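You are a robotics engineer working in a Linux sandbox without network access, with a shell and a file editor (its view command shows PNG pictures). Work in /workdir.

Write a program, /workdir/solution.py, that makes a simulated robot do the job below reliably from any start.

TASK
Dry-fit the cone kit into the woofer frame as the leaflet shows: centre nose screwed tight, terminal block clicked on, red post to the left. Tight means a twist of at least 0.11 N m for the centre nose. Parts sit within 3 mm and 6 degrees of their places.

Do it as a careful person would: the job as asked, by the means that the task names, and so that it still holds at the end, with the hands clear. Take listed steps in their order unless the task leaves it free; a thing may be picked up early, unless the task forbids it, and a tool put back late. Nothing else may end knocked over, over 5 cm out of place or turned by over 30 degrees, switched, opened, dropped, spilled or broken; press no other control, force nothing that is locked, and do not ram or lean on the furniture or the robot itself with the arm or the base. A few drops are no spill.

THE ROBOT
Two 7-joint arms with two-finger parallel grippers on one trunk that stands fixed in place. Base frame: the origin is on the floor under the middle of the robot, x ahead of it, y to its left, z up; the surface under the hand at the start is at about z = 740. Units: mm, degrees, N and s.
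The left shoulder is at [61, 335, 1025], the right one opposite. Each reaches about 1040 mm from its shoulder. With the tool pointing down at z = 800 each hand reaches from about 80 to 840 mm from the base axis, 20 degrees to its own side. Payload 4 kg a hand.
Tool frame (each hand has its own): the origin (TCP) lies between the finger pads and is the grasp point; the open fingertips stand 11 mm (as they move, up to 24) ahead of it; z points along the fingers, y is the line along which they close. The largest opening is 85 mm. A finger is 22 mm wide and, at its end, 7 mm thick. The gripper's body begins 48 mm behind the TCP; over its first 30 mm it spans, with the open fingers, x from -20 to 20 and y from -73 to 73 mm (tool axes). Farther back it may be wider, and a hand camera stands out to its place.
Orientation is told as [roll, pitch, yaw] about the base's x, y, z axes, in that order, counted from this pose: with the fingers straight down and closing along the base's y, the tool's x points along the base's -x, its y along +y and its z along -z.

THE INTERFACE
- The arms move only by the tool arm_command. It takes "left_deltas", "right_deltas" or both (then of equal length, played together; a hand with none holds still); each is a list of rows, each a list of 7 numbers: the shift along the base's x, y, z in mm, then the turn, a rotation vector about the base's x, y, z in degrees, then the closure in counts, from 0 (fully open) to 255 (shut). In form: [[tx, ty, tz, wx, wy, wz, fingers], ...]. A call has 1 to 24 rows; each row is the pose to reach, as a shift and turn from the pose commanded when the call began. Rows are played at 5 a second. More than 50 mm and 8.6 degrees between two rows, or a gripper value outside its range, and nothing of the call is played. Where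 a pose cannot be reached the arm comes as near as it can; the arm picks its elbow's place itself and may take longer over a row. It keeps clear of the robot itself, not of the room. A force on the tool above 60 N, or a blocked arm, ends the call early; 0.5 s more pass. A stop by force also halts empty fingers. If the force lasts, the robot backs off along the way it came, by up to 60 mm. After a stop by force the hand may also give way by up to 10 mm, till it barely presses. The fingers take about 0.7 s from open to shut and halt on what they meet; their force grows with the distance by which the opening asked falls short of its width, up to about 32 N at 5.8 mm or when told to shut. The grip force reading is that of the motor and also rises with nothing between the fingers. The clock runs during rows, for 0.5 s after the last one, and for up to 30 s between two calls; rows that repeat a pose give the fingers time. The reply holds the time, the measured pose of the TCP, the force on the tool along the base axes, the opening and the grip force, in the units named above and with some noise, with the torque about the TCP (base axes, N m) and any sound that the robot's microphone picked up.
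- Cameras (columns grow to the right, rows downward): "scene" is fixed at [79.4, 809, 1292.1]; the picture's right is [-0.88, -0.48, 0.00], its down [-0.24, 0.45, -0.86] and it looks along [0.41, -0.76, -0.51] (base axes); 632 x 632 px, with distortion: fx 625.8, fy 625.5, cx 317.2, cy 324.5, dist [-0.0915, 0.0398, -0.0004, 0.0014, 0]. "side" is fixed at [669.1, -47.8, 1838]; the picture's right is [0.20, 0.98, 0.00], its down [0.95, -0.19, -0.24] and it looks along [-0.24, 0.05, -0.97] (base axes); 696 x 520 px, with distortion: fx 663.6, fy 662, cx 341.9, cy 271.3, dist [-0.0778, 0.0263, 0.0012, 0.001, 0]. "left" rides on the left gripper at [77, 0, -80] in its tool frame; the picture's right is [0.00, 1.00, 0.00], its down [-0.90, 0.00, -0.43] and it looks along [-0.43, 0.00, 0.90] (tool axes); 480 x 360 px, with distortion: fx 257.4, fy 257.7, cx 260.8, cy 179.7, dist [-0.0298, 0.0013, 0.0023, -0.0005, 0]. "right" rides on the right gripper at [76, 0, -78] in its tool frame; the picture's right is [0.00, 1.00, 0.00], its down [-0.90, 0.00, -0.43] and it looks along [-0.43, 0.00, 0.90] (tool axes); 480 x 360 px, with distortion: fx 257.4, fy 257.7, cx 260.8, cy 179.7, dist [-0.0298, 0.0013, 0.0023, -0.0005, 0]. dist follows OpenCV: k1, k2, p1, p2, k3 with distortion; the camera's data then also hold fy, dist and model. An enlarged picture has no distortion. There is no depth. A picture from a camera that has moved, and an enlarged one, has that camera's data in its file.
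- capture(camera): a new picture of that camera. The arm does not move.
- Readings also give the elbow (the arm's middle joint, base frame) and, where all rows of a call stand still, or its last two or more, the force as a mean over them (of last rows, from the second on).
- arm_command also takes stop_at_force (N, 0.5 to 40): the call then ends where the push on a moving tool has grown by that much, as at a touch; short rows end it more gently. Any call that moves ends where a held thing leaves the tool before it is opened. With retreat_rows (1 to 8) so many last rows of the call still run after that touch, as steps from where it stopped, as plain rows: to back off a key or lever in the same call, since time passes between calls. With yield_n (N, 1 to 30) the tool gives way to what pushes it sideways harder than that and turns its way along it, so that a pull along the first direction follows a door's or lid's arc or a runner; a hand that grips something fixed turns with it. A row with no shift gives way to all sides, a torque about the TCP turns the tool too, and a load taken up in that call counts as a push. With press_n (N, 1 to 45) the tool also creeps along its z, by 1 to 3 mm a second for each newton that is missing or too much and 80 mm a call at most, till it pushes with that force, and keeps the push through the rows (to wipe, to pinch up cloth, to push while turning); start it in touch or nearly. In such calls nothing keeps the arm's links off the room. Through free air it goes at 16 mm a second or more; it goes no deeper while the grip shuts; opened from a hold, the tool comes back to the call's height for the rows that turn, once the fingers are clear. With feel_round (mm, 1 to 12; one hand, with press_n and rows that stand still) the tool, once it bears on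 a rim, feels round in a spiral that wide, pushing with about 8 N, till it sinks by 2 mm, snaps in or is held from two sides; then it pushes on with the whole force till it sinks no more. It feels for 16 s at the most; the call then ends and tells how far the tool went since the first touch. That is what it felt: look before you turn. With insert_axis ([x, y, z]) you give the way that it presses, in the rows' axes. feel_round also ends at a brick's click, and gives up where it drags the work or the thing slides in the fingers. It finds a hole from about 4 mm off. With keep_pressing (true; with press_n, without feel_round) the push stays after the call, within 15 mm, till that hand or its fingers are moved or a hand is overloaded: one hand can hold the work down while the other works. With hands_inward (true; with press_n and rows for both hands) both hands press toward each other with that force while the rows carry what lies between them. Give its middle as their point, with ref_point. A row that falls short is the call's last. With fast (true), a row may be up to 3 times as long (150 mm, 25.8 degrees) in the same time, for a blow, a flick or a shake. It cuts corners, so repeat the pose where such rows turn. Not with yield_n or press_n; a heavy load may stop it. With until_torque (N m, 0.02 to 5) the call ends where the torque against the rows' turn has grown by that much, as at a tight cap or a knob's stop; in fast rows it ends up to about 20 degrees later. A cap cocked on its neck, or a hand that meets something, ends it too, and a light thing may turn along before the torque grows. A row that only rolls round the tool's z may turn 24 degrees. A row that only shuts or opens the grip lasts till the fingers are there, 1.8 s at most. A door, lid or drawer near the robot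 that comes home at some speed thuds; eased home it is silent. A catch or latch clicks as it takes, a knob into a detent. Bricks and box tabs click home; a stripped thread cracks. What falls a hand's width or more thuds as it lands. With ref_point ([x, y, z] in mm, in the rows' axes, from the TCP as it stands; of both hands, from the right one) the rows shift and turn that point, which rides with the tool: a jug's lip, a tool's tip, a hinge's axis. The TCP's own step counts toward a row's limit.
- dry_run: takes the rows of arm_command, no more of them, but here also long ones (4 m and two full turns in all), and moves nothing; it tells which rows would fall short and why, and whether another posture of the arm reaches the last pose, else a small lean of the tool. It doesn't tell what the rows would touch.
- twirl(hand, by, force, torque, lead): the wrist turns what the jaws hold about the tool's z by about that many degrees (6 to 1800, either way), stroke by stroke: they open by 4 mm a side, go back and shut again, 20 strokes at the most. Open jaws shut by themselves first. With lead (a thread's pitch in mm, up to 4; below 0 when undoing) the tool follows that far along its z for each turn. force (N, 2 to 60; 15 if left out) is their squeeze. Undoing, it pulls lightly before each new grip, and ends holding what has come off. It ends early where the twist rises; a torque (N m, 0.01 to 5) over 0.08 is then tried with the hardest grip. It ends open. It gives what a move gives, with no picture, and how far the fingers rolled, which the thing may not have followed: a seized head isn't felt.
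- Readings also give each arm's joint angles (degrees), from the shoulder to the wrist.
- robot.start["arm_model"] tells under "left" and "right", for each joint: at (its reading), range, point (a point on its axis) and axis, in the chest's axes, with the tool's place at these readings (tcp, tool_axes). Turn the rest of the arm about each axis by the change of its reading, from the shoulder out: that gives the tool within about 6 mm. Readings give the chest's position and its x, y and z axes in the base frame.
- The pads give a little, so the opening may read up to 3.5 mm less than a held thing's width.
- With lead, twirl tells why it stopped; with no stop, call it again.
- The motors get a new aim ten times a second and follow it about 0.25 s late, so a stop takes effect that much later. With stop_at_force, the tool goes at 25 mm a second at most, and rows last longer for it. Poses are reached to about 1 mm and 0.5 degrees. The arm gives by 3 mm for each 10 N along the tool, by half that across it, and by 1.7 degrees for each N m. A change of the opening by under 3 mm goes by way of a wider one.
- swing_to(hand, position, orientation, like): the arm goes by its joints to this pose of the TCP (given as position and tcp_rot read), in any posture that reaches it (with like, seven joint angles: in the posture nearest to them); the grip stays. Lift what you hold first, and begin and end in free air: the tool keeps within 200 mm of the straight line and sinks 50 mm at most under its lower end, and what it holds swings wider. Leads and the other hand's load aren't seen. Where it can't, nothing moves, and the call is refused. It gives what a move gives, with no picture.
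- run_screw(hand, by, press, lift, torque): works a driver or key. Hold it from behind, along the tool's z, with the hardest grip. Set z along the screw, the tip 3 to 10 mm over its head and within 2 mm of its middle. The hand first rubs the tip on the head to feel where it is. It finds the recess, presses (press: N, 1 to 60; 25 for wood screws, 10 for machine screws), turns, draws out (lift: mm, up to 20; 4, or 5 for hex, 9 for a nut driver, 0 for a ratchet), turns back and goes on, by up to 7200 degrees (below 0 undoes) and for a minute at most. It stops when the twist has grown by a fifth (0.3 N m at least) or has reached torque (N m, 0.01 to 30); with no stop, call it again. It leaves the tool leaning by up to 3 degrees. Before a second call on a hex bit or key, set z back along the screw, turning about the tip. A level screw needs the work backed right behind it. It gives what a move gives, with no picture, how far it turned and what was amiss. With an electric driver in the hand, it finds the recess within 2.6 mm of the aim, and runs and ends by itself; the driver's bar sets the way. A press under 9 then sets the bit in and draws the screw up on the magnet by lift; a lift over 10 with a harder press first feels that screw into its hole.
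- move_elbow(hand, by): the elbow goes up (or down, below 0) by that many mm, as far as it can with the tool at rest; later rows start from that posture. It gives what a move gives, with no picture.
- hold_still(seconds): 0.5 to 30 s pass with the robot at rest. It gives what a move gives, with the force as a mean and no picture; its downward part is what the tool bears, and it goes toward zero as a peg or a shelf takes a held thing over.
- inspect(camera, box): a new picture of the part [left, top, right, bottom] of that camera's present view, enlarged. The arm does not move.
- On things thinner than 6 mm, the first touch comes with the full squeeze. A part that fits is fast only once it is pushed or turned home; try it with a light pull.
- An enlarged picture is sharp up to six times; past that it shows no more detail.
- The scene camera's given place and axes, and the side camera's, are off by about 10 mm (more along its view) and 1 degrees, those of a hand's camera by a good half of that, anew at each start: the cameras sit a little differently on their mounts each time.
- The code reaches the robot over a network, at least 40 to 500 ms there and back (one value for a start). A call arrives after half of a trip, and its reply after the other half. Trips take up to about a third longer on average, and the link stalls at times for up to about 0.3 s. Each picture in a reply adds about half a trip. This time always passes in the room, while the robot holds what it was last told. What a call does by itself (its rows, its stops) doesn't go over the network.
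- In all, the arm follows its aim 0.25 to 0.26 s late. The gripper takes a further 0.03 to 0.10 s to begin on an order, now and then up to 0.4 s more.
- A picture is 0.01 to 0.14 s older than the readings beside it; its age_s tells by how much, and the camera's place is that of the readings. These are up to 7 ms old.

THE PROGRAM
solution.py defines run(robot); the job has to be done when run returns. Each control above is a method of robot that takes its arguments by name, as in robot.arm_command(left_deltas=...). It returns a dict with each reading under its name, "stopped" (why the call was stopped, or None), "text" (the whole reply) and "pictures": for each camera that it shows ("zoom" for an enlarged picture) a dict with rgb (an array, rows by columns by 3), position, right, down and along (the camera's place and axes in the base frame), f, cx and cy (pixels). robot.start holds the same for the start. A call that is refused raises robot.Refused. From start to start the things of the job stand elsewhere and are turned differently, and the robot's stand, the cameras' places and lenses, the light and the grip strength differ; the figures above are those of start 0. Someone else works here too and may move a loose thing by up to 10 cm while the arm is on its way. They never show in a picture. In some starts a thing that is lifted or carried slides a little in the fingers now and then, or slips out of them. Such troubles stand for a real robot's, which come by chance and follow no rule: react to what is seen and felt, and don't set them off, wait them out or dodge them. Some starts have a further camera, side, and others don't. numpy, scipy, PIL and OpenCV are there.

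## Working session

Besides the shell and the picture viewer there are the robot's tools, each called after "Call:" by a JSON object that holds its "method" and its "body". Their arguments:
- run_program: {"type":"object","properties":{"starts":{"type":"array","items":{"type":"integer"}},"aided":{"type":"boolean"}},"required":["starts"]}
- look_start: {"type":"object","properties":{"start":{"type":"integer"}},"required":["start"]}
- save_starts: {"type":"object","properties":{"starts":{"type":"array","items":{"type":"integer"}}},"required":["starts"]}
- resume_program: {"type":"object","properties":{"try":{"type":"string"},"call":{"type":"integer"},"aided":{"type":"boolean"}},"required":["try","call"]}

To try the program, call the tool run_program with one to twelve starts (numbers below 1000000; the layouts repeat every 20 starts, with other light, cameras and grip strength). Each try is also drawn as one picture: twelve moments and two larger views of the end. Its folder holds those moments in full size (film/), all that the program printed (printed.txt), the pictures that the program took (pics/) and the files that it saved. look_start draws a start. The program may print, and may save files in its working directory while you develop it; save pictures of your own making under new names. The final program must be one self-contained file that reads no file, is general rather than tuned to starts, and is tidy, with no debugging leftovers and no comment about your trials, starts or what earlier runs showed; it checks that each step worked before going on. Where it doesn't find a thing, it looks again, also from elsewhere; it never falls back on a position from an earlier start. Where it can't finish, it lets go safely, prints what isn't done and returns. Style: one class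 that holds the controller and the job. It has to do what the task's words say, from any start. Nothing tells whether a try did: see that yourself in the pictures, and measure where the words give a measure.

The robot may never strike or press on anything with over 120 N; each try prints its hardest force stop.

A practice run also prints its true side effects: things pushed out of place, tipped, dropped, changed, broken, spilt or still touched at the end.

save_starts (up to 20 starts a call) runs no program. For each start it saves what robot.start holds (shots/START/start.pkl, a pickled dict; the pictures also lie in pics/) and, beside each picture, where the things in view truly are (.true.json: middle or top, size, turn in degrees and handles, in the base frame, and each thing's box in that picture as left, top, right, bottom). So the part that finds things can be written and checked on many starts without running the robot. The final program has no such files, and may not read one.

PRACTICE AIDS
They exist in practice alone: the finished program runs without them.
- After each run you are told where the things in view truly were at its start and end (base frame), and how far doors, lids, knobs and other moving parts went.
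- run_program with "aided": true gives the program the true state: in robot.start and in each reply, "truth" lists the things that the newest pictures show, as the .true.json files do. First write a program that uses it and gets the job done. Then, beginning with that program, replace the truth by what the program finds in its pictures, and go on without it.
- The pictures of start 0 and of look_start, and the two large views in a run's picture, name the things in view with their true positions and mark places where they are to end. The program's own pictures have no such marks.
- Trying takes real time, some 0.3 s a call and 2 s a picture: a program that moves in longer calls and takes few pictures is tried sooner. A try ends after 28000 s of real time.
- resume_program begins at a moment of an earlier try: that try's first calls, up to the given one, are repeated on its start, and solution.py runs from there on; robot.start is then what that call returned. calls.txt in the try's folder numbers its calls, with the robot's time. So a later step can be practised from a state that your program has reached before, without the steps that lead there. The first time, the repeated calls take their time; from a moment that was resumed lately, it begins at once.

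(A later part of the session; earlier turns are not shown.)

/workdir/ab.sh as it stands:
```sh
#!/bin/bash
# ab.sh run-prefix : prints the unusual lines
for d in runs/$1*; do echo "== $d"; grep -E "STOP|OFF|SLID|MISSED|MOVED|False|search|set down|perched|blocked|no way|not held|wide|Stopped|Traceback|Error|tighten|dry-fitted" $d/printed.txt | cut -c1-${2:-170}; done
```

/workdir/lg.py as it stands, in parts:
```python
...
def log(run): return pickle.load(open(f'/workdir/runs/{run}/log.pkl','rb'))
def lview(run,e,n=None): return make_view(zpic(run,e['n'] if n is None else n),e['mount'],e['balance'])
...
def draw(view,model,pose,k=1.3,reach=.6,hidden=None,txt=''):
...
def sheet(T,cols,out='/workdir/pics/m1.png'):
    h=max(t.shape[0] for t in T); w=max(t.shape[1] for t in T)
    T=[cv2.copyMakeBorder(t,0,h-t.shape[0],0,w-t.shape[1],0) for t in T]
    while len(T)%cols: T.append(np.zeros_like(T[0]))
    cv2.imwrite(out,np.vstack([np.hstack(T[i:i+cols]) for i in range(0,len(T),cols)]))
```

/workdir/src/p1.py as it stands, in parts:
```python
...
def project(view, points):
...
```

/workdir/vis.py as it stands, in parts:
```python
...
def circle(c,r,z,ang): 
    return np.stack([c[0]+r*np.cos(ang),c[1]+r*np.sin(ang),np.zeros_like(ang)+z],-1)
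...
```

Call:
{"method": "run_program", "body": {"starts": [29,30,21,26,33,3,5,7], "aided": true}}

```text
start 29: the program ran to its end; ended at 712 s after 291 calls; force stops 0; side effects: none; picture: runs/018_start29/film.png
truly, at the start (base frame, mm): voice coil middle [315.0, 287.0, 769.0], turned -98.0 degrees; spider ring middle [376.0, 404.0, 746.0], turned -37.0 degrees; woofer cone middle [488.0, 245.0, 755.0], turned 105.0 degrees; treble cone middle [617.0, -57.0, 750.0], turned 106.0 degrees; gasket arc middle [445.0, -251.0, 745.0], turned 10.0 degrees; gasket arc middle [325.0, -266.0, 745.0], turned -27.0 degrees; gasket arc middle [515.0, -84.0, 745.0], turned 46.0 degrees; gasket arc middle [564.0, -213.0, 745.0], turned 106.0 degrees; centre nose middle [710.0, -152.0, 760.0], turned 85.0 degrees; terminal block middle [681.0, -204.0, 750.0], turned -64.0 degrees; woofer frame middle [466.0, 60.0, 782.0], turned -90.0 degrees; leaflet middle [790.0, 109.0, 873.0], turned -97.0 degrees
truly, at the end (base frame, mm): voice coil middle [480.0, 60.0, 781.0], turned -98.0 degrees; spider ring middle [480.0, 60.0, 782.0], turned -37.0 degrees; woofer cone middle [480.0, 61.0, 803.0], turned 104.0 degrees; treble cone middle [481.0, 61.0, 814.0], turned 104.0 degrees; gasket arc middle [541.0, 59.0, 820.0], turned -90.0 degrees; gasket arc middle [480.0, 121.0, 820.0], turned 0.0 degrees; gasket arc middle [481.0, -2.0, 820.0], turned -179.0 degrees; gasket arc middle [419.0, 60.0, 820.0], turned 90.0 degrees; centre nose middle [480.0, 60.0, 833.0], turned 68.0 degrees; terminal block middle [384.0, 60.0, 822.0], turned -91.0 degrees; bezel ring middle [360.0, 620.0, 755.0], turned -90.0 degrees; round grille middle [460.0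, 620.0, 744.0], turned -90.0 degrees; torn driver middle [560.0, 620.0, 754.0], turned -90.0 degrees; driver middle [440.0, 720.0, 754.0], turned -90.0 degrees; woofer frame middle [466.0, 60.0, 782.0], turned -90.0 degrees
e frame q0.97 [-0.7  0.1] -0.5 #52
   => (True, True) 568.0 [('gasket', 480, 121, 820, 1, 0), ('gasket', 419, 60, 820, 90, 0)] [-363.  142.]
gasket arc right t 578.4 at [ 443. -244.  786. -170.   -0.   -0.] grip [ 0.  0. 29. 90.  0.  0.] room 90 look q0.82 [ 0.6 -0. ] #53
   hand 13.2 q1.00 [-0.1  0.5] -0.0 ['true [ 0. -1. -0.] tilt 0'] #54
   hand 13.2 q1.00 [ 1.6 -0.7] 0.3 ['true [-1.  0. -1.] tilt 1'] #55
   frame q0.85 [-1.  -0.8] 0.0 yaw -270 #56
   probe [0. 0.] [0.3, -0.2, 0.0, 75.0] 13.2 
   check gasket q0.72 [-0.8 -0.1] 1.2 True frame q0.87 [1.1 0.5] -0.2 #57
   => (True, True) 604.9 [('gasket', 541, 59, 820, -90, 0), ('gasket', 480, 121, 820, 1, 0), ('gasket', 419, 60, 820, 90, 0)] [-363.  142.]
gasket arc right t 618.1 at [ 500.  -91.  786. -122.   -0.    0.] grip [ -2.  15.  29. 102.   0.   0.] room 25 look q0.92 [0.4 0. ] #58
   hand 13.1 q0.91 [-0.2 -0.7] 1.6 ['true [ 1.  1. -0.] tilt 1'] #59
   hand 12.9 q0.87 [ 2.  -0.5] 0.1 ['true [-1.  1. -1.] tilt 1'] #60
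   frame q0.84 [0.3 0.4] 0.2 yaw 13 #61
   probe [0. 0.] [-0.0, 0.2, 0.2, 74.6] 12.9 
   ELBOW right 648.0 [ 352.4 -266.3 1319. ] 33 [307.6, -218.8, 1347.5] [-0.5 -0.2 -0.  -0.3  0.1  0.1] None
   check gasket q0.83 [0.1 1.7] 1.5 True frame q0.89 [-0.8 -0.4] -0.3 #62
   => (True, True) 650.3 [('gasket', 541, 59, 820, -90, 0), ('gasket', 480, 121, 820, 1, 0), ('gasket', 481, -2, 820, -179, 0), ('gasket', 419, 60, 820, 90, 0)] [-363.  145.]
terminal block right t 663.2 at [ 682. -205.  796. -154.    0.   -0.] grip [   0.    0.   28. -180.    0.    0.] room 44 look q0.97 [-0.6  0.2] #63
   hand 32.2 q0.95 [-0.2  0.7] -0.2 ['true [ 1. -1. -1.] tilt 0'] #64
   hand 32.2 q0.88 [0.6 0.3] -0.2 ['true [ 0. -1. -0.] tilt 0'] #65
   frame q1.00 [ 0.8 -0.3] -0.0 yaw -181 #66
   probe [0. 0.] [-0.4, -0.1, -0.1, 71.2] 32.2 snap
   press 71.2 snap
   check termin q0.62 [-0.2  0.1] 0.0 True frame q1.00 [-0.5 -0. ] -0.2 #67
   => (True, True) 697.0 [('termin', 384, 60, 822, -91, 0)] [-363.  145.]
   check gasket q0.75 [-0.4  0.4] 0.7 True frame q1.00 [-0.  -0.1] -0.3 #68
   check gasket q0.69 [-0.4 -0.9] -0.7 True frame q1.00 [-0.  -0.1] -0.3 #68
   check gasket q0.70 [-0.9 -0. ] 1.2 True frame q1.00 [-0.  -0.1] -0.3 #68
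   check gasket q0.74 [-0.1  1.1] 1.3 True frame q1.00 [-0.  -0.1] -0.3 #68
   check termin q0.62 [-0.3  0.1] -0.1 True frame q1.00 [-0.  -0.1] -0.3 #68
The woofer is dry-fitted.
   ELBOW right 704.2 [ 195.2  -52.2 1313. ] 31 [225.0, -93.9, 1335.2] [ 0.5 -0.1  0.8  0.2  0.1  0. ] None

start 30: the program ran to its end; ended at 679 s after 294 calls; force stops 0; side effects: none; picture: runs/018_start30/film.png
truly, at the start (base frame, mm): voice coil middle [499.0, 69.0, 769.0], turned -2.0 degrees; spider ring middle [406.0, 268.0, 746.0], turned 9.0 degrees; woofer cone middle [541.0, 257.0, 755.0], turned 0.0 degrees; treble cone middle [634.0, -258.0, 750.0], turned 60.0 degrees; gasket arc middle [359.0, -267.0, 745.0], turned -73.0 degrees; gasket arc middle [595.0, -431.0, 745.0], turned -91.0 degrees; gasket arc middle [451.0, -238.0, 745.0], turned -51.0 degrees; gasket arc middle [428.0, -458.0, 745.0], turned 139.0 degrees; centre nose middle [611.0, -186.0, 760.0], turned 4.0 degrees; terminal block middle [533.0, -323.0, 750.0], turned -103.0 degrees; woofer frame middle [467.0, -40.0, 782.0], turned -90.0 degrees; leaflet middle [799.0, 92.0, 873.0], turned -92.0 degrees
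truly, at the end (base frame, mm): voice coil middle [480.0, -39.0, 781.0], turned 1.0 degrees; spider ring middle [480.0, -40.0, 782.0], turned 9.0 degrees; woofer cone middle [480.0, -39.0, 803.0], turned 1.0 degrees; treble cone middle [480.0, -39.0, 814.0], turned 59.0 degrees; gasket arc middle [482.0, 22.0, 820.0], turned -1.0 degrees; gasket arc middle [419.0, -40.0, 820.0], turned 90.0 degrees; gasket arc middle [541.0, -40.0, 820.0], turned -90.0 degrees; gasket arc middle [479.0, -101.0, 820.0], turned -180.0 degrees; centre nose middle [480.0, -40.0, 833.0], turned 10.0 degrees; terminal block middle [384.0, -39.0, 822.0], turned -90.0 degrees; bezel ring middle [360.0, 520.0, 755.0], turned -90.0 degrees; round grille middle [460.0, 520.0, 744.0], turned -90.0 degrees; torn driver middle [560.0, 520.0, 754.0], turned -90.0 degrees; driver middle [440.0, 620.0, 754.0], turned -90.0 degrees
and 13.0 q1.00 [-0.6 -0.2] 0.3 ['true [ 1. -1.  0.] tilt 0'] #55
   frame q0.66 [0.5 0.5] 0.2 yaw 1 #56
   probe [0. 0.] [0.2, -0.2, -0.2, 75.2] 12.8 
   check gasket q0.92 [0.3 0.7] 1.1 True frame q0.86 [-0.3 -0. ] -0.2 #57
   => (True, True) 555.4 [('gasket', 541, -40, 820, -89, 0), ('gasket', 480, -101, 820, -180, 0)] [-482.  144.]
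gasket arc right t 565.2 at [ 366. -264.  786.  -73.    0.   -0.] grip [  0.   0.  29. -90.   0.   0.] room 108 look q0.99 [1.1 0. ] #58
   hand 13.3 q0.98 [0.  1.6] 0.3 ['true [ 0. -1. -0.] tilt 0'] #59
   hand 13.3 q0.94 [-1.8  0.6] -0.2 ['true [ 0. -2. -0.] tilt 0'] #60
   frame q0.77 [ 2.5 -0.8] -0.1 yaw 0 #61
   probe [0. 0.] [-0.1, -0.4, -0.2, 75.1] 13.3 
   check gasket q0.98 [-0.8 -2.1] -1.3 True frame q0.90 [-1.8  0. ] 0.4 #62
   => (True, True) 590.9 [('gasket', 482, 22, 820, -1, 0), ('gasket', 541, -40, 820, -89, 0), ('gasket', 480, -101, 820, -180, 0)] [-482.  144.]
gasket arc right t 601.5 at [ 542. -462.  786.  -90.    0.   -0.] grip [  0.   0.  29. -90.   0.   0.] room 87 look q0.97 [ 0.4 -0.2] #63
   hand 13.1 q0.98 [-0.8  1.5] 0.9 ['true [-0. -1. -0.] tilt 1'] #64
   hand 13.1 q1.00 [-1.7 -0.8] -0.3 ['true [ 1. -0. -1.] tilt 1'] #65
   frame q0.75 [-0.3  0.5] 0.2 yaw -269 #66
   probe [0. 0.] [-0.1, 0.2, -0.2, 75.1] 13.1 
   check gasket q0.59 [-0.3  0.1] -1.6 True frame q0.58 [-0.5 -0.3] 0.2 #67
   => (True, True) 630.5 [('gasket', 482, 22, 820, -1, 0), ('gasket', 419, -40, 820, 90, 0), ('gasket', 541, -40, 820, -89, 0), ('gasket', 480, -101, 820, -180, 0)] [-482.  144.]
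terminal block right t 639.0 at [ 534. -322.  796. -193.    0.   -0.] grip [   0.    0.   28. -180.    0.    0.] room 152 look q0.99 [-1.1 -0.3] #68
   hand 32.1 q0.91 [-0.2 -0.7] 0.2 ['true [ 1.  0. -1.] tilt 0'] #69
   hand 32.1 q0.90 [ 0.4 -0. ] 0.1 ['true [ 1.  0. -1.] tilt 1'] #70
   frame q0.93 [-0.3 -0.3] -0.0 yaw -180 #71
   probe [0. 0.] [-0.1, 0.3, -0.2, 72.2] 32.1 
   press 70.9 snap
   check termin q0.62 [-0.   0.1] 0.3 True frame q0.82 [0.5 0.1] -0.1 #72
   => (True, True) 667.7 [('termin', 384, -39, 822, -90, 0)] [-482.  144.]
   check gasket q0.85 [-0.8  0.1] 1.0 True frame q0.77 [-0.   0.1] -0.1 #73
   check gasket q0.92 [-0.3 -0.7] 0.1 True frame q0.77 [-0.   0.1] -0.1 #73
   check gasket q0.83 [-0.5 -1.3] -0.5 True frame q0.77 [-0.   0.1] -0.1 #73
   check gasket q0.64 [-0.   0.4] -1.3 True frame q0.77 [-0.   0.1] -0.1 #73
   check termin q0.61 [-0.   0.1] 0.3 True frame q0.77 [-0.   0.1] -0.1 #73
The woofer is dry-fitted.

start 21: the program ran to its end; ended at 736 s after 335 calls; force stops 0; side effects: none; picture: runs/018_start21/film.png
truly, at the start (base frame, mm): voice coil middle [317.0, 32.0, 769.0], turned -172.0 degrees; spider ring middle [316.0, 366.0, 746.0], turned -149.0 degrees; woofer cone middle [546.0, 275.0, 755.0], turned -111.0 degrees; treble cone middle [577.0, -84.0, 750.0], turned -76.0 degrees; gasket arc middle [436.0, -374.0, 745.0], turned 78.0 degrees; gasket arc middle [365.0, -259.0, 745.0], turned -159.0 degrees; gasket arc middle [544.0, -337.0, 745.0], turned -86.0 degrees; gasket arc middle [484.0, -95.0, 745.0], turned -129.0 degrees; centre nose middle [684.0, -200.0, 760.0], turned -164.0 degrees; terminal block middle [712.0, -281.0, 750.0], turned -27.0 degrees; woofer frame middle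 [466.0, 60.0, 782.0], turned -90.0 degrees; leaflet middle [761.0, 116.0, 873.0], turned -92.0 degrees
truly, at the end (base frame, mm): voice coil middle [481.0, 60.0, 781.0], turned -156.0 degrees; spider ring middle [481.0, 60.0, 782.0], turned -150.0 degrees; woofer cone middle [480.0, 60.0, 803.0], turned -112.0 degrees; treble cone middle [480.0, 59.0, 814.0], turned -77.0 degrees; gasket arc middle [419.0, 61.0, 820.0], turned 88.0 degrees; gasket arc middle [479.0, -2.0, 820.0], turned 179.0 degrees; gasket arc middle [482.0, 121.0, 820.0], turned -2.0 degrees; gasket arc middle [541.0, 58.0, 820.0], turned -91.0 degrees; centre nose middle [480.0, 60.0, 833.0], turned -162.0 degrees; terminal block middle [773.0, -85.0, 753.0], turned 40.0 degrees; bezel ring middle [360.0, 620.0, 755.0], turned -90.0 degrees; round grille middle [460.0, 620.0, 744.0], turned -90.0 degrees; torn driver middle [560.0, 620.0, 754.0], turned -90.0 degrees; driver middle [440.0, 720.0, 754.0], turned -90.0 degrees; woofer frame middle [467.0, 60.0, 782.0], turned -91.0 degrees
rame q0.90 [-0.  -0.2] -1.3 #54
   => (True, True) 513.6 [('gasket', 420, 61, 820, 88, 0), ('gasket', 479, -1, 820, 179, 0)] [-457.  144.]
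gasket arc right t 521.7 at [ 491. -100.  786. -129.    0.    0.] grip [  0.   0.  29. -90.   0.   0.] room 30 look q0.99 [ 0.6 -0.4] #55
   hand 13.0 q0.91 [-0.   1.2] -1.4 ['true [-0. -2. -0.] tilt 1'] #56
   hand 12.9 q0.98 [3.7 0.4] -1.5 ['true [-1. -1.  1.] tilt 1'] #57
   frame q0.97 [-0.3 -0.4] -0.3 yaw -92 #58
   probe [0. 0.] [-0.2, 0.0, 0.2, 75.8] 12.9 
   check gasket q0.89 [-0.5 -1. ] -0.8 True frame q0.87 [0.4 0.3] -1.2 #59
   => (True, True) 542.3 [('gasket', 419, 61, 820, 88, 0), ('gasket', 479, -1, 820, 179, 0), ('gasket', 541, 58, 820, -91, 0)] [-457.  144.]
gasket arc right t 552.7 at [ 514. -382.  786.  -88.    0.    0.] grip [  0.   0.  29. -90.   0.   0.] room 162 look q0.99 [0.9 0.1] #60
   hand 13.3 q0.92 [0.  1.6] -0.1 ['true [-0. -2. -0.] tilt 0'] #61
   hand 13.3 q0.93 [-0.9 -0.3] -0.0 ['true [ 0. -1. -0.] tilt 1'] #62
   frame q0.96 [ 0.3 -0.5] -0.2 yaw -1 #63
   probe [0. 0.] [-0.1, 0.6, -0.2, 75.1] 13.3 
   ELBOW right 575.3 [ 355.8 -156.8 1263. ] 31 [321.4, -129.3, 1290.1] [-0.9  0.1  0.3 -0.2  0.3  0.1] None
   check gasket q0.67 [-1.  -0.4] -0.7 True frame q0.86 [-0.2  0.8] -1.2 #64
   => (True, True) 579.1 [('gasket', 419, 61, 820, 88, 0), ('gasket', 479, -2, 820, 179, 0), ('gasket', 482, 121, 820, -2, 0), ('gasket', 541, 58, 820, -91, 0)] [-457.  144.]
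terminal block right t 588.7 at [ 712. -280.  796. -117.    0.   -0.] grip [   0.    0.   28. -180.    0.    0.] room 88 look q0.98 [ 0.2 -1.2] #65
   hand 32.0 q0.92 [-0.4  1.1] -0.1 ['true [-1. -1. -1.] tilt 0'] #66
   STOP right 598.2 [ 549.5 -109.9  903.8 -148.8    0.3    0.2] 25.0 stopped in row 9 (right hand): the held thing left the tool; the commanded pose is now the measured one thud
   => MISSED 600.0 [('termin', 773, -85, 753, 40, 0)] [-457.  144.]
   search terminal block [ 713. -280.  740.] [] #67
   search terminal block [ 550. -110.  904.] [] #68
   perched q0.28 [-96.5  -0.1  73.2] 17.4 #69
   search terminal block [ 713. -280.  740.] [] #70
   search terminal block [ 550. -110.  904.] [] #71
   search all terminal block [] #79
   perched q0.28 [-92.   -0.9  67.2] 4.7 #80
   search terminal block [ 713. -280.  740.] [] #81
   search terminal block [ 550. -110.  904.] [] #82
   search all terminal block [] #90
   perched q0.29 [-96.9   0.   72.6] 16.5 #91
Stopped: the terminal block was not found. Not done: terminal block.

start 26: the program ran to its end; ended at 666 s after 319 calls; force stops 0; side effects: none; picture: runs/018_start26/film.png
truly, at the start (base frame, mm): voice coil middle [361.0, 161.0, 769.0], turned -124.0 degrees; spider ring middle [267.0, 259.0, 746.0], turned 145.0 degrees; woofer cone middle [479.0, 318.0, 755.0], turned -149.0 degrees; treble cone middle [496.0, -221.0, 750.0], turned -135.0 degrees; gasket arc middle [309.0, -172.0, 745.0], turned 67.0 degrees; gasket arc middle [236.0, -103.0, 745.0], turned -86.0 degrees; gasket arc middle [444.0, -120.0, 745.0], turned -26.0 degrees; gasket arc middle [329.0, -295.0, 745.0], turned -111.0 degrees; centre nose middle [563.0, -269.0, 760.0], turned 155.0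 degrees; terminal block middle [614.0, -260.0, 750.0], turned 38.0 degrees; woofer frame middle [416.0, 10.0, 782.0], turned -90.0 degrees; leaflet middle [759.0, 39.0, 873.0], turned -86.0 degrees
truly, at the end (base frame, mm): voice coil middle [430.0, 10.0, 781.0], turned -128.0 degrees; spider ring middle [429.0, 10.0, 782.0], turned 143.0 degrees; woofer cone middle [431.0, 10.0, 803.0], turned -152.0 degrees; treble cone middle [431.0, 11.0, 814.0], turned -136.0 degrees; gasket arc middle [369.0, 11.0, 820.0], turned 89.0 degrees; gasket arc middle [431.0, 70.0, 820.0], turned -1.0 degrees; gasket arc middle [428.0, -51.0, 820.0], turned -2.0 degrees; gasket arc middle [492.0, 8.0, 820.0], turned -91.0 degrees; centre nose middle [430.0, 10.0, 833.0], turned 160.0 degrees; terminal block middle [334.0, 13.0, 822.0], turned -92.0 degrees; round grille middle [410.0, 570.0, 744.0], turned -90.0 degrees; bezel ring middle [310.0, 570.0, 755.0], turned -90.0 degrees; torn driver middle [510.0, 570.0, 754.0], turned -90.0 degrees; driver middle [390.0, 670.0, 754.0], turned -90.0 degrees
mmanded pose is now the measured one None
   => MISSED 549.8 [('gasket', 369, 11, 820, 89, 0), ('gasket', 431, 70, 820, -1, 0), ('gasket', 488, -88, 745, -27, 180), ('gasket', 492, 8, 820, -91, 0)] [-414.  167.]
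   search gasket arc [ 446. -113.  740.] [(array([487., -98.]), -113, 0, 0.72)] #60
gasket arc right t 559.8 at [ 495. -101.  786.  -23.   20.    0.] grip [ 0.  8. 29. 90. 20.  0.] room 25 look q0.94 [-3.5  2.2] #61
   hand 12.8 q0.95 [-0.4 -0.6] 2.0 ['true [ 0.  1. -0.] tilt 180'] #62
   set down [ 461. -219.  740.] -120.0 [array([-1.,  8., 29., 92., 20.,  1.])] 563.1
   => MOVED 578.6 [('gasket', 369, 11, 820, 89, 0), ('gasket', 431, 70, 820, -1, 0), ('gasket', 485, -212, 745, -44, 180), ('gasket', 492, 8, 820, -91, 0)] [-414.  167.]
   search gasket arc [ 468. -222.  901.] [(array([ 478., -218.]), -134, 0, 0.92)] #63
gasket arc right t 588.8 at [ 478. -218.  786.  -44.    0.    0.] grip [ 0.  0. 29. 90.  0.  0.] room 79 look q1.00 [0.8 0.1] #64
   hand 13.2 q1.00 [-0.  -1.2] -1.0 ['true [-0.  0. -0.] tilt 180'] #65
   hand 13.2 q0.96 [0.7 0.6] 0.4 ['true [-1. -0. -1.] tilt 180'] #66
   frame q0.91 [1.1 0.7] 0.4 yaw -3 #67
   probe [0. 0.] [0.9, 0.4, 0.0, 78.3] 13.2 
   probe [-1.  -0.2] [-1.6, 0.4, 0.0, 77.7] 13.2 
   probe [ 0.  -1.2] [-0.8, -1.6, 0.0, 75.4] 13.2 
   check gasket q0.97 [-0.6  0.8] 0.5 True frame q0.81 [-1.1 -0.9] -1.7 #68
   => (True, True) 617.9 [('gasket', 369, 11, 820, 89, 0), ('gasket', 431, 70, 820, -1, 0), ('gasket', 428, -51, 820, -1, 180), ('gasket', 492, 8, 820, -91, 0)] [-414.  167.]
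terminal block right t 626.0 at [ 613. -260.  796.  -52.    0.   -0.] grip [   0.    0.   28. -180.    0.    0.] room 73 look q0.98 [ 1.2 -0.1] #69
   hand 31.7 q0.96 [ 0.3 -0.1] 0.1 ['true [ 0.  0. -1.] tilt 0'] #70
   hand 31.7 q0.90 [-1.6  1.1] -0.5 ['true [ 2. -2. -1.] tilt 0'] #71
   frame q1.00 [-0.3 -0.2] 0.2 yaw -181 #72
   probe [0. 0.] [-0.4, 0.6, -0.3, 75.4] 31.7 
   press 71.0 snap
   check termin q0.62 [-0.2  0.1] -0.3 True frame q0.89 [0.1 0.6] -1.7 #73
   => (True, True) 655.3 [('termin', 334, 13, 822, -92, 0)] [-414.  167.]
   check gasket q0.69 [0.3 0.8] 1.1 True frame q0.82 [-0.2 -0.1] -1.7 #74
   check gasket q0.76 [-0.8  0.1] -0.7 True frame q0.82 [-0.2 -0.1] -1.7 #74
   check gasket q0.93 [-1.6  0.8] 0.6 True frame q0.82 [-0.2 -0.1] -1.7 #74
   check gasket q0.68 [-0.7 -0.2] 0.1 True frame q0.82 [-0.2 -0.1] -1.7 #74
   check termin q0.62 [-0.3  0.1] -0.2 True frame q0.82 [-0.2 -0.1] -1.7 #74
The woofer is dry-fitted.

start 33: the program ran to its end; ended at 617 s after 290 calls; force stops 0; side effects: none; picture: runs/018_start33/film.png
truly, at the start (base frame, mm): voice coil middle [456.0, 306.0, 769.0], turned 67.0 degrees; spider ring middle [432.0, 398.0, 746.0], turned 28.0 degrees; woofer cone middle [593.0, 213.0, 755.0], turned -154.0 degrees; treble cone middle [585.0, -122.0, 750.0], turned -177.0 degrees; gasket arc middle [623.0, -265.0, 745.0], turned 95.0 degrees; gasket arc middle [398.0, -398.0, 745.0], turned 9.0 degrees; gasket arc middle [363.0, -273.0, 745.0], turned 83.0 degrees; gasket arc middle [793.0, -289.0, 745.0], turned 164.0 degrees; centre nose middle [541.0, -177.0, 760.0], turned -85.0 degrees; terminal block middle [670.0, -388.0, 750.0], turned 78.0 degrees; woofer frame middle [516.0, 10.0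, 782.0], turned -90.0 degrees
truly, at the end (base frame, mm): voice coil middle [530.0, 10.0, 781.0], turned 67.0 degrees; spider ring middle [529.0, 9.0, 782.0], turned 28.0 degrees; woofer cone middle [529.0, 11.0, 803.0], turned -154.0 degrees; treble cone middle [529.0, 11.0, 814.0], turned -177.0 degrees; gasket arc middle [590.0, 11.0, 820.0], turned -89.0 degrees; gasket arc middle [528.0, 72.0, 820.0], turned 1.0 degrees; gasket arc middle [468.0, 10.0, 820.0], turned 90.0 degrees; gasket arc middle [532.0, -51.0, 820.0], turned -179.0 degrees; centre nose middle [529.0, 10.0, 833.0], turned -88.0 degrees; terminal block middle [433.0, 10.0, 822.0], turned -90.0 degrees; bezel ring middle [410.0, 570.0, 755.0], turned -90.0 degrees; round grille middle [510.0, 570.0, 744.0], turned -90.0 degrees; torn driver middle [610.0, 570.0, 754.0], turned -90.0 degrees; driver middle [490.0, 670.0, 754.0], turned -90.0 degrees
, 528, 72, 820, 1, 0), ('gasket', 468, 10, 820, 90, 0)] [-396.  149.]
gasket arc right t 504.3 at [ 791. -295.  786.  -17.   -3.    1.] grip [ 0.  0. 29. 90.  0.  0.] room 38 look q0.96 [-0.1 -0.1] #53
   hand 13.0 q1.00 [0.9 0.7] 0.5 ['true [-1. -1. -0.] tilt 1'] #54
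   ELBOW right 511.5 [ 445.2 -356.  1189.9] 13 [447.1, -356.7, 1190.0] [ 1.   0.1  0.4  0.   0.4 -0.1] None
   hand 13.0 q0.98 [-0.4 -0.1] 0.5 ['true [-1. -1. -0.] tilt 1'] #55
   frame q0.89 [0.2 0.3] 0.3 yaw 1 #56
   probe [0. 0.] [-0.0, 1.1, 0.1, 74.8] 13.0 
   check gasket q0.88 [0.1 2.9] 1.2 True frame q0.93 [-0.3 -0.1] 0.2 #57
   => (True, True) 528.9 [('gasket', 528, 72, 820, 1, 0), ('gasket', 468, 10, 820, 90, 0), ('gasket', 532, -51, 820, -179, 0)] [-396.  154.]
   ELBOW right 531.3 [ 360.8 -235.9 1303.7] 27 [334.5, -209.4, 1320.8] [ 0.2  0.4  0.6 -0.1 -0.1  0.1] None
gasket arc right t 539.9 at [ 615. -264.  786.  -85.    0.   -0.] grip [ 0.  0. 29. 90.  0.  0.] room 95 look q0.93 [0.3 0.4] #58
   hand 12.8 q0.98 [-0.  -0.9] -1.0 ['true [-1.  0. -0.] tilt 1'] #59
   hand 12.8 q1.00 [-1.8  0.8] 0.0 ['true [ 1. -0. -1.] tilt 1'] #60
   frame q0.74 [-1.  -0.4] 0.0 yaw -271 #61
   probe [0. 0.] [-0.2, 0.8, -0.4, 74.9] 12.8 
   ELBOW right 566.0 [ 299.9  -76.7 1257.8] 26 [318.2, -110.4, 1279.2] [ 0.6 -0.2 -0.2  0.2  0.1 -0.1] None
   check gasket q0.85 [-0.8  0.9] 1.1 True frame q0.85 [0.8 0.2] 0.3 #62
   => (True, True) 568.0 [('gasket', 590, 11, 820, -89, 0), ('gasket', 529, 72, 820, 1, 0), ('gasket', 469, 10, 820, 90, 0), ('gasket', 532, -51, 820, -179, 0)] [-396.  154.]
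terminal block right t 577.7 at [ 670. -387.  796. -192.    0.   -0.] grip [ 0.  0. 28.  0.  0.  0.] room 157 look q0.97 [-0.2 -0.4] #63
   hand 31.8 q0.91 [-0.2 -0.6] 0.4 ['true [ 1.  0. -1.] tilt 0'] #64
   hand 31.8 q0.88 [0.8 2. ] -0.5 ['true [-0. -1. -1.] tilt 0'] #65
   frame q1.00 [-0.   0.3] -0.2 yaw 1 #66
   probe [0. 0.] [0.3, -0.4, 0.1, 73.8] 31.8 
   press 70.6 snap
   check termin q0.73 [-0.2 -0. ] -0.0 True frame q1.00 [ 0.1 -0.2] 0.1 #67
   => (True, True) 608.4 [('termin', 433, 10, 822, -90, 0)] [-396.  154.]
   check gasket q0.83 [0.1 0.9] 0.7 True frame q1.00 [ 0.2 -0.2] 0.1 #68
   check gasket q0.83 [-0.5  0.2] 0.6 True frame q1.00 [ 0.2 -0.2] 0.1 #68
   check gasket q1.00 [-0.2  2.7] 1.3 True frame q1.00 [ 0.2 -0.2] 0.1 #68
   check gasket q0.90 [-0.9  1. ] -0.0 True frame q1.00 [ 0.2 -0.2] 0.1 #68
   check termin q0.72 [-0.1 -0.1] 0.1 True frame q1.00 [ 0.2 -0.2] 0.1 #68
The woofer is dry-fitted.

start 3: the program ran to its end; ended at 790 s after 383 calls; force stops 0; side effects: none; picture: runs/018_start3/film.png
truly, at the start (base frame, mm): voice coil middle [343.0, 94.0, 769.0], turned -148.0 degrees; spider ring middle [571.0, 370.0, 746.0], turned -31.0 degrees; woofer cone middle [487.0, 207.0, 755.0], turned -17.0 degrees; treble cone middle [528.0, -120.0, 750.0], turned -11.0 degrees; gasket arc middle [414.0, -196.0, 745.0], turned 140.0 degrees; gasket arc middle [378.0, -293.0, 745.0], turned 178.0 degrees; gasket arc middle [667.0, -111.0, 745.0], turned -122.0 degrees; gasket arc middle [622.0, -339.0, 745.0], turned -56.0 degrees; centre nose middle [595.0, -238.0, 760.0], turned -89.0 degrees; terminal block middle [780.0, -258.0, 750.0], turned -82.0 degrees; woofer frame middle [516.0, 10.0, 782.0], turned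 -90.0 degrees; leaflet middle [848.0, 35.0, 873.0], turned -86.0 degrees
truly, at the end (base frame, mm): voice coil middle [530.0, 10.0, 781.0], turned -148.0 degrees; spider ring middle [529.0, 10.0, 782.0], turned -30.0 degrees; woofer cone middle [530.0, 11.0, 803.0], turned -17.0 degrees; treble cone middle [530.0, 11.0, 814.0], turned -11.0 degrees; gasket arc middle [468.0, 10.0, 820.0], turned 90.0 degrees; gasket arc middle [530.0, -51.0, 820.0], turned 180.0 degrees; gasket arc middle [592.0, 11.0, 820.0], turned -90.0 degrees; gasket arc middle [530.0, 72.0, 820.0], turned 1.0 degrees; centre nose middle [530.0, 10.0, 833.0], turned -139.0 degrees; terminal block middle [434.0, 10.0, 822.0], turned -90.0 degrees; bezel ring middle [410.0, 570.0, 755.0], turned -90.0 degrees; round grille middle [510.0, 570.0, 744.0], turned -90.0 degrees; torn driver middle [610.0, 570.0, 754.0], turned -90.0 degrees
 ['true [-0. -1. -0.] tilt 0'] #72
   hand 13.2 q0.93 [-1.  -0.6] -0.3 ['true [ 1. -0. -1.] tilt 1'] #73
   frame q0.83 [0.3 0.9] 0.5 yaw -270 #74
   probe [0. 0.] [-0.1, -0.6, 0.1, 75.0] 13.2 
   check gasket q0.77 [-0.3 -0.5] -0.3 True frame q0.69 [-0.1 -0.9] 0.2 #75
   => (True, True) 676.0 [('gasket', 469, 10, 820, 90, 0), ('gasket', 530, -51, 820, 180, 0)] [-421.  154.]
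gasket arc right t 684.8 at [ 674. -115.  786. -303.    0.    0.] grip [ 0.  0. 29. 90.  0.  0.] room 55 look q0.95 [0.2 0.7] #76
   hand 12.8 q1.00 [-0.1 -0.8] 1.2 ['true [ 1.  1. -0.] tilt 0'] #77
   hand 12.8 q0.91 [0.9 0.2] 0.0 ['true [ 1.  1. -1.] tilt 0'] #78
   frame q0.85 [-0.9  0.9] -0.0 yaw -268 #79
   probe [0. 0.] [0.3, 0.2, 0.3, 74.7] 12.8 
   check gasket q0.70 [0.2 1.4] 0.9 True frame q0.63 [ 0.8 -0.7] 0.2 #80
   => (True, True) 706.1 [('gasket', 468, 10, 820, 91, 0), ('gasket', 530, -51, 820, 180, 0), ('gasket', 592, 11, 820, -89, 0)] [-421.  154.]
gasket arc right t 716.4 at [ 630. -334.  786. -235.   -0.    0.] grip [ 0.  0. 29. 90.  0.  0.] room 117 look q0.95 [-0.9 -0.2] #81
   hand 13.3 q1.00 [-0.1 -0.8] -0.1 ['true [ 1.  0. -0.] tilt 0'] #82
   hand 13.3 q0.91 [0.5 0.7] 0.4 ['true [ 0. -1. -0.] tilt 1'] #83
   frame q0.69 [-0.5 -0.9] 0.0 yaw -180 #84
   probe [0. 0.] [0.5, -0.3, -0.1, 75.0] 13.3 
   check gasket q0.83 [-0.3 -0.4] 0.2 True frame q0.85 [1.  0.9] 0.3 #85
   => (True, True) 741.9 [('gasket', 468, 10, 820, 91, 0), ('gasket', 530, -51, 820, 180, 0), ('gasket', 592, 11, 820, -89, 0), ('gasket', 530, 72, 820, 1, 0)] [-421.  154.]
terminal block right t 751.7 at [ 780. -257.  796. -172.    2.    0.] grip [   0.    0.   28. -180.    0.    0.] room 32 look q1.00 [-0.6 -2.2] #86
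   hand 31.9 q0.97 [0.3 0.8] -0.6 ['true [-0. -1. -1.] tilt 0'] #87
   hand 31.9 q0.91 [ 0.2 -0.4] -0.1 ['true [ 1. -1. -1.] tilt 0'] #88
   frame q1.00 [-0.8 -0. ] -0.1 yaw -180 #89
   probe [0. 0.] [0.2, 0.2, 0.1, 76.0] 31.9 
   press 70.9 snap
   check termin q0.62 [-0.3  0.4] 0.1 True frame q0.79 [0.5 0.2] 0.1 #90
   => (True, True) 779.6 [('termin', 434, 10, 822, -90, 0)] [-421.  154.]
   check gasket q0.68 [-1.1  0.4] -0.3 True frame q0.82 [ 0.1 -0.2] 0.0 #91
   check gasket q0.80 [ 0.  -0.5] -0.1 True frame q0.82 [ 0.1 -0.2] 0.0 #91
   check gasket q0.77 [0.1 1.3] 0.9 True frame q0.82 [ 0.1 -0.2] 0.0 #91
   check gasket q0.72 [ 0.1 -0.1] 0.7 True frame q0.82 [ 0.1 -0.2] 0.0 #91
   check termin q0.63 [-0.3  0.2] 0.2 True frame q0.82 [ 0.1 -0.2] 0.0 #91
The woofer is dry-fitted.

start 5: the program ran to its end; ended at 591 s after 278 calls; force stops 0; side effects: none; picture: runs/018_start5/film.png
truly, at the start (base frame, mm): voice coil middle [411.0, 412.0, 769.0], turned 47.0 degrees; spider ring middle [295.0, 251.0, 746.0], turned 11.0 degrees; woofer cone middle [454.0, 220.0, 755.0], turned 166.0 degrees; treble cone middle [501.0, -117.0, 750.0], turned -17.0 degrees; gasket arc middle [423.0, -190.0, 745.0], turned 100.0 degrees; gasket arc middle [318.0, -203.0, 745.0], turned -138.0 degrees; gasket arc middle [260.0, -3.0, 745.0], turned -117.0 degrees; gasket arc middle [630.0, -233.0, 745.0], turned 180.0 degrees; centre nose middle [365.0, -313.0, 760.0], turned -88.0 degrees; terminal block middle [511.0, -328.0, 750.0], turned 96.0 degrees; woofer frame middle [416.0, 10.0, 782.0], turned -90.0 degrees; leaflet middle [758.0, 25.0, 873.0], turned -91.0 degrees
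truly, at the end (base frame, mm): voice coil middle [430.0, 10.0, 781.0], turned 47.0 degrees; spider ring middle [430.0, 11.0, 782.0], turned 10.0 degrees; woofer cone middle [430.0, 9.0, 803.0], turned 164.0 degrees; treble cone middle [430.0, 10.0, 814.0], turned -20.0 degrees; gasket arc middle [368.0, 12.0, 820.0], turned 90.0 degrees; gasket arc middle [491.0, 9.0, 820.0], turned -92.0 degrees; gasket arc middle [432.0, 72.0, 820.0], turned -2.0 degrees; gasket arc middle [428.0, -50.0, 820.0], turned 178.0 degrees; centre nose middle [430.0, 10.0, 833.0], turned -82.0 degrees; terminal block middle [334.0, 13.0, 822.0], turned -91.0 degrees; round grille middle [410.0, 570.0, 744.0], turned -90.0 degrees; bezel ring middle [310.0, 570.0, 755.0], turned -90.0 degrees; torn driver middle [510.0, 570.0, 754.0], turned -90.0 degrees; driver middle [390.0, 670.0, 754.0], turned -90.0 degrees
0.6 -0.6] -0.2 yaw -91 #51
   probe [0. 0.] [0.4, 0.2, -0.1, 75.3] 13.3 
   check gasket q0.84 [-0.6 -0.8] -1.1 True frame q0.89 [0.7 0.6] -1.1 #52
   => (True, True) 482.0 [('gasket', 491, 9, 820, -92, 0), ('gasket', 428, -50, 820, 178, 0)] [-382.  143.]
gasket arc right t 490.3 at [ 415. -192.  786.  -80.    0.    0.] grip [ 0.  0. 29. 90.  0.  0.] room 39 look q1.00 [-0.1  0.4] #53
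   hand 13.0 q0.95 [-0.3  0.1] 2.1 ['true [ 0. -1. -0.] tilt 1'] #54
   hand 13.0 q0.96 [0.5 0.3] -0.1 ['true [-0. -0. -1.] tilt 1'] #55
   frame q0.81 [ 0.4 -0.4] 0.0 yaw -89 #56
   probe [0. 0.] [0.2, -0.2, 0.2, 74.6] 13.0 
   check gasket q0.89 [-0.   0.6] 1.1 True frame q0.96 [-0.7  0.4] -1.1 #57
   => (True, True) 512.0 [('gasket', 369, 12, 820, 90, 0), ('gasket', 491, 9, 820, -92, 0), ('gasket', 429, -50, 820, 178, 0)] [-382.  143.]
gasket arc right t 519.8 at [ 260.  -19.  786. -129.    0.    0.] grip [  -2.  -15.   29. -102.    0.    0.] room 24 look q0.96 [0.3 0. ] #58
   hand 12.5 q1.00 [0.  1.2] -0.8 ['true [-1. -1. -0.] tilt 0'] #59
   hand 12.5 q0.98 [-1.4 -0.1] -0.0 ['true [ 1. -1. -0.] tilt 0'] #60
   frame q0.86 [ 0.7 -1.1] -0.9 yaw -14 #61
   probe [0. 0.] [0.1, 0.4, 0.3, 74.9] 12.5 
   ELBOW right 541.4 [ 343.6 -202.6 1310.1] 32 [290.9, -163.9, 1335.1] [-0.7 -0.4  1.3  0.3 -0.1 -0.1] None
   check gasket q0.86 [-0.4 -1.5] -1.0 True frame q0.96 [-0.6  0.9] -1.1 #62
   => (True, True) 544.8 [('gasket', 369, 12, 820, 90, 0), ('gasket', 491, 9, 820, -92, 0), ('gasket', 433, 72, 820, -2, 0), ('gasket', 428, -50, 820, 178, 0)] [-382.  143.]
terminal block right t 553.1 at [ 511. -327.  795. -174.   -0.   -0.] grip [ 0.  0. 28.  0.  0.  0.] room 156 look q1.00 [-0.4 -1. ] #63
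   hand 31.5 q0.89 [ 0.1 -0.1] 0.0 ['true [-0. -0. -1.] tilt 0'] #64
   hand 31.5 q0.93 [-1.2  0.7] -0.4 ['true [ 1. -0. -0.] tilt 0'] #65
   frame q1.00 [-0.4  0.5] 0.1 yaw -1 #66
   probe [0. 0.] [-0.0, -0.2, 0.2, 72.3] 31.5 
   press 71.2 snap
   check termin q0.71 [-0.  -0.2] 0.5 True frame q1.00 [ 0.2 -0.5] -1.2 #67
   => (True, True) 583.3 [('termin', 334, 13, 822, -91, 0)] [-382.  143.]
   check gasket q0.81 [-1.   0.1] -0.1 True frame q0.96 [ 0.  -0.1] -1.2 #68
   check gasket q0.84 [-0.4 -0.9] -0.9 True frame q0.96 [ 0.  -0.1] -1.2 #68
   check gasket q0.83 [0.1 0.7] 1.2 True frame q0.96 [ 0.  -0.1] -1.2 #68
   check gasket q0.75 [-0.2 -1.2] -0.8 True frame q0.96 [ 0.  -0.1] -1.2 #68
   check termin q0.69 [-0.2 -0.2] 0.5 True frame q0.96 [ 0.  -0.1] -1.2 #68
The woofer is dry-fitted.

start 7: the program ran to its end; ended at 681 s after 300 calls; force stops 0; side effects: none; picture: runs/018_start7/film.png
truly, at the start (base frame, mm): voice coil middle [536.0, 89.0, 769.0], turned 59.0 degrees; spider ring middle [399.0, 273.0, 746.0], turned -167.0 degrees; woofer cone middle [561.0, 291.0, 755.0], turned 56.0 degrees; treble cone middle [457.0, -219.0, 750.0], turned -96.0 degrees; gasket arc middle [317.0, -14.0, 745.0], turned -62.0 degrees; gasket arc middle [389.0, -449.0, 745.0], turned -96.0 degrees; gasket arc middle [661.0, -311.0, 745.0], turned -38.0 degrees; gasket arc middle [312.0, -137.0, 745.0], turned -119.0 degrees; centre nose middle [636.0, -179.0, 760.0], turned -34.0 degrees; terminal block middle [443.0, -367.0, 750.0], turned -144.0 degrees; woofer frame middle [467.0, -40.0, 782.0], turned -90.0 degrees; leaflet middle [789.0, 46.0, 873.0], turned -93.0 degrees; torn driver middle [560.0, 520.0, 754.0], turned -90.0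 degrees
truly, at the end (base frame, mm): voice coil middle [480.0, -40.0, 781.0], turned 59.0 degrees; spider ring middle [480.0, -41.0, 782.0], turned -166.0 degrees; woofer cone middle [480.0, -39.0, 803.0], turned 55.0 degrees; treble cone middle [480.0, -39.0, 814.0], turned -95.0 degrees; gasket arc middle [419.0, -40.0, 820.0], turned 91.0 degrees; gasket arc middle [542.0, -40.0, 820.0], turned -90.0 degrees; gasket arc middle [479.0, 21.0, 820.0], turned 0.0 degrees; gasket arc middle [480.0, -101.0, 820.0], turned 179.0 degrees; centre nose middle [480.0, -40.0, 833.0], turned -41.0 degrees; terminal block middle [384.0, -40.0, 822.0], turned -90.0 degrees; bezel ring middle [360.0, 520.0, 755.0], turned -90.0 degrees; round grille middle [460.0, 520.0, 744.0], turned -90.0 degrees; torn driver middle [560.0, 520.0, 754.0], turned -90.0 degrees; driver middle [440.0, 620.0, 754.0], turned -90.0 degrees
lt 0'] #49
   hand 13.2 q1.00 [0.2 0.2] 0.2 ['true [-0.  1. -1.] tilt 0'] #50
   frame q0.76 [-1.1  0.7] -0.0 yaw -270 #51
   probe [0. 0.] [0.4, 0.1, 0.0, 74.8] 13.2 
   check gasket q0.85 [0.4 0.6] 0.6 True frame q0.60 [ 0.6 -0.7] 0.0 #52
   => (True, True) 558.3 [('gasket', 542, -40, 820, -90, 0), ('gasket', 479, 21, 820, 0, 0)] [-412.  146.]
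gasket arc right t 567.1 at [ 324.  -10.  786. -242.    0.    0.] grip [ 0.  0. 29. 90.  0.  0.] room 16 look q0.98 [0.1 0.6] #53
   hand 13.3 q1.00 [ 0.2 -0.4] 0.2 ['true [-0.  0. -0.] tilt 0'] #54
   hand 13.3 q0.98 [-1.3  0.8] 0.1 ['true [ 1. -0. -1.] tilt 0'] #55
   frame q0.78 [ 1.2 -0.6] 0.3 yaw -90 #56
   probe [0. 0.] [-0.4, -0.2, 0.2, 74.8] 13.3 
   check gasket q0.83 [-0.4  1.1] 1.2 True frame q0.87 [-0.6  0.8] 0.2 #57
   => (True, True) 594.6 [('gasket', 419, -40, 820, 91, 0), ('gasket', 542, -40, 820, -90, 0), ('gasket', 479, 21, 820, 0, 0)] [-412.  146.]
gasket arc right t 603.4 at [ 319. -142.  786. -119.    0.    0.] grip [  0.   0.  29. -90.   0.   0.] room 24 look q0.96 [ 0.8 -0.9] #58
   hand 12.9 q0.94 [-0.1  2.1] -1.2 ['true [ 2. -2. -0.] tilt 0'] #59
   hand 12.9 q0.90 [ 0.7 -0.6] -0.2 ['true [ 1. -2. -0.] tilt 0'] #60
   frame q0.88 [-1.1  0.3] 0.0 yaw -181 #61
   probe [0. 0.] [0.1, -0.3, -0.1, 74.8] 12.9 
   check gasket q0.72 [-1.   0.2] -0.7 True frame q0.75 [ 0.7 -0.4] 0.0 #62
   => (True, True) 629.0 [('gasket', 419, -40, 820, 91, 0), ('gasket', 542, -40, 820, -90, 0), ('gasket', 479, 21, 820, 0, 0), ('gasket', 480, -101, 820, 180, 0)] [-412.  146.]
terminal block right t 638.9 at [ 443. -368.  796. -234.    0.    0.] grip [   0.    0.   28. -180.    0.    0.] room 196 look q0.95 [-0.6  0.5] #63
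   hand 31.9 q0.97 [0.1 0.4] -0.4 ['true [ 0. -1. -1.] tilt 0'] #64
   hand 31.9 q0.90 [-0.3  0.7] 0.2 ['true [ 0. -1. -1.] tilt 0'] #65
   frame q1.00 [-0.5  0.2] 0.1 yaw -180 #66
   probe [0. 0.] [-0.0, 0.2, -0.1, 72.6] 31.9 
   press 71.2 snap
   check termin q0.62 [-0.2  0. ] 0.1 True frame q0.80 [ 0.7 -0.3] -0.2 #67
   => (True, True) 668.8 [('termin', 384, -40, 822, -90, 0)] [-412.  146.]
   check gasket q0.81 [-0.9  0.6] -0.4 True frame q0.84 [-0.2  0.4] -0.2 #68
   check gasket q0.82 [-0.1  0.6] 0.7 True frame q0.84 [-0.2  0.4] -0.2 #68
   check gasket q0.67 [-0.2 -0.2] 0.2 True frame q0.84 [-0.2  0.4] -0.2 #68
   check gasket q0.73 [-1.1  0.4] -0.4 True frame q0.84 [-0.2  0.4] -0.2 #68
   check termin q0.62 [-0.1  0.1] -0.0 True frame q0.84 [-0.2  0.4] -0.2 #68
The woofer is dry-fitted.
```

```bash
cd /workdir && sed -i 's/|tighten|dry-fitted/|tighten/' ab.sh && ./ab.sh 018 150 | grep -v "start21\b.*zzz" | grep -v "search terminal"; cat > t2.py <<'E'
from lg import *
run='018_start21'
T=[]
for e in log(run):
    if e['n'] in (67,68,70):
        v=lview(run,e); T.append(draw(v,None,None,k=1.1,txt=str(e['n'])))
        u=project(v,np.array([773,-85,753.]))*1.1; cv2.circle(T[-1],tuple(u.astype(int)),25,(255,0,0),1)
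sheet(T,3)
E
python t2.py
```

```text
== runs/018_start21
   tighten -1.5 [0.03, 0.02, 0.0] 22.9 72.8 stopped in row 4 (right hand): the torque grew by the amount asked; th 
   => MISSED 472.7 [('gasket', 420, 61, 820, 88, 0), ('gasket', 365, -259, 745, -159, 0), ('gasket', 506, -382, 745, -88, 0), ('gasket', 484, -95, 745
   search gasket arc [ 552. -336.  740.] [(array([ 368., -266.]), -69, 0, 1.0), (array([ 491., -100.]), -39, 0, 1.0), (array([ 514., -382.]), 2, 0, 1.
   STOP right 598.2 [ 549.5 -109.9  903.8 -148.8    0.3    0.2] 25.0 stopped in row 9 (right hand): the held thing left the tool; the commanded pose i
   => MISSED 600.0 [('termin', 773, -85, 753, 40, 0)] [-457.  144.]
   perched q0.28 [-96.5  -0.1  73.2] 17.4 #69
   search all terminal block [] #79
   perched q0.28 [-92.   -0.9  67.2] 4.7 #80
   search all terminal block [] #90
   perched q0.29 [-96.9   0.   72.6] 16.5 #91
Stopped: the terminal block was not found. Not done: terminal block.
== runs/018_start26
   tighten -2.2 [0.0, 0.0, 0.03] 23.2 73.4 stopped in row 7 (right hand): the torque grew by the amount asked; th 
   STOP right 548.1 [ 470.3 -133.5  904.3  -49.9   -0.2    0. ] 4.3 stopped in row 6 (right hand): the held thing left the tool; the commanded pose is
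   => MISSED 549.8 [('gasket', 369, 11, 820, 89, 0), ('gasket', 431, 70, 820, -1, 0), ('gasket', 488, -88, 745, -27, 180), ('gasket', 492, 8, 820, -91
   search gasket arc [ 446. -113.  740.] [(array([487., -98.]), -113, 0, 0.72)] #60
   set down [ 461. -219.  740.] -120.0 [array([-1.,  8., 29., 92., 20.,  1.])] 563.1
   => MOVED 578.6 [('gasket', 369, 11, 820, 89, 0), ('gasket', 431, 70, 820, -1, 0), ('gasket', 485, -212, 745, -44, 180), ('gasket', 492, 8, 820, -91
   search gasket arc [ 468. -222.  901.] [(array([ 478., -218.]), -134, 0, 0.92)] #63
== runs/018_start29
   tighten -0.8 [0.04, 0.01, 0.03] 22.9 73.0 stopped in row 4 (right hand): the torque grew by the amount asked; th 
== runs/018_start3
   => MISSED 163.0 [('woofer', 494, 269, 755, -18, 0)] [-421.  154.]
   search woofer cone [486. 207. 740.] [(array([493., 268.]), 0, 0, 0.89)] #29
   not held 50.4 16.9
   => MISSED 219.1 [('treble', 529, -120, 750, -12, 0)] [-421.  154.]
   search treble cone [ 529. -119.  740.] [] #37
   search treble cone [ 529. -121.  864.] [] #38
   perched q0.30 [-2.4  0.9 55.8] 17.9 #39
   search treble cone [ 529. -119.  740.] [] #40
   search treble cone [ 529. -121.  864.] [] #41
   search all treble cone [(array([ 530., -119.]), 0, 1.0)] #49
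   set down [377. 135. 740.] 0.0 [array([-0., -5., 39., 90.,  0.,  0.])] 355.9
   => MOVED 372.7 [('centre', 376, 129, 760, -88, 0)] [-421.  154.]
   search centre nose [376. 129. 870.] [(array([375., 129.]), 0, 0, 0.62)] #60
   tighten -0.8 [0.01, -0.02, -0.06] 22.3 71.8 stopped in row 3 (left hand): the torque grew by the amount asked; the 
== runs/018_start30
   not held 25.6 30.8
   => MISSED 102.1 [('voice ', 499, 68, 769, 0, 0)] [-417.  141.]
   search voice coil [498.  67. 740.] [(array([498.,  67.]), 0, 0, 0.89)] #20
   tighten -0.4 [-0.01, 0.0, -0.02] 22.5 71.5 stopped in row 3 (right hand): the torque grew by the amount asked; th 
   => MISSED 513.1 [('gasket', 359, -267, 745, -73, 0), ('gasket', 534, -463, 745, -91, 0), ('gasket', 541, -40, 820, -89, 0), ('gasket', 428, -458, 7
   search gasket arc [ 604. -430.  740.] [(array([ 423., -464.]), -130, 0, 0.9), (array([ 367., -264.]), 17, 0, 0.85), (array([ 542., -462.]), 0, 0, 0
== runs/018_start33
   tighten -0.7 [-0.01, 0.0, -0.03] 22.9 71.9 stopped in row 3 (right hand): the torque grew by the amount asked; th 
== runs/018_start5
   tighten -2.1 [0.06, 0.03, -0.09] 22.6 74.4 stopped in row 7 (right hand): the torque grew by the amount asked; th 
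== runs/018_start7
   tighten -1.5 [-0.01, 0.02, 0.01] 22.9 72.3 stopped in row 5 (right hand): the torque grew by the amount asked; th 
```

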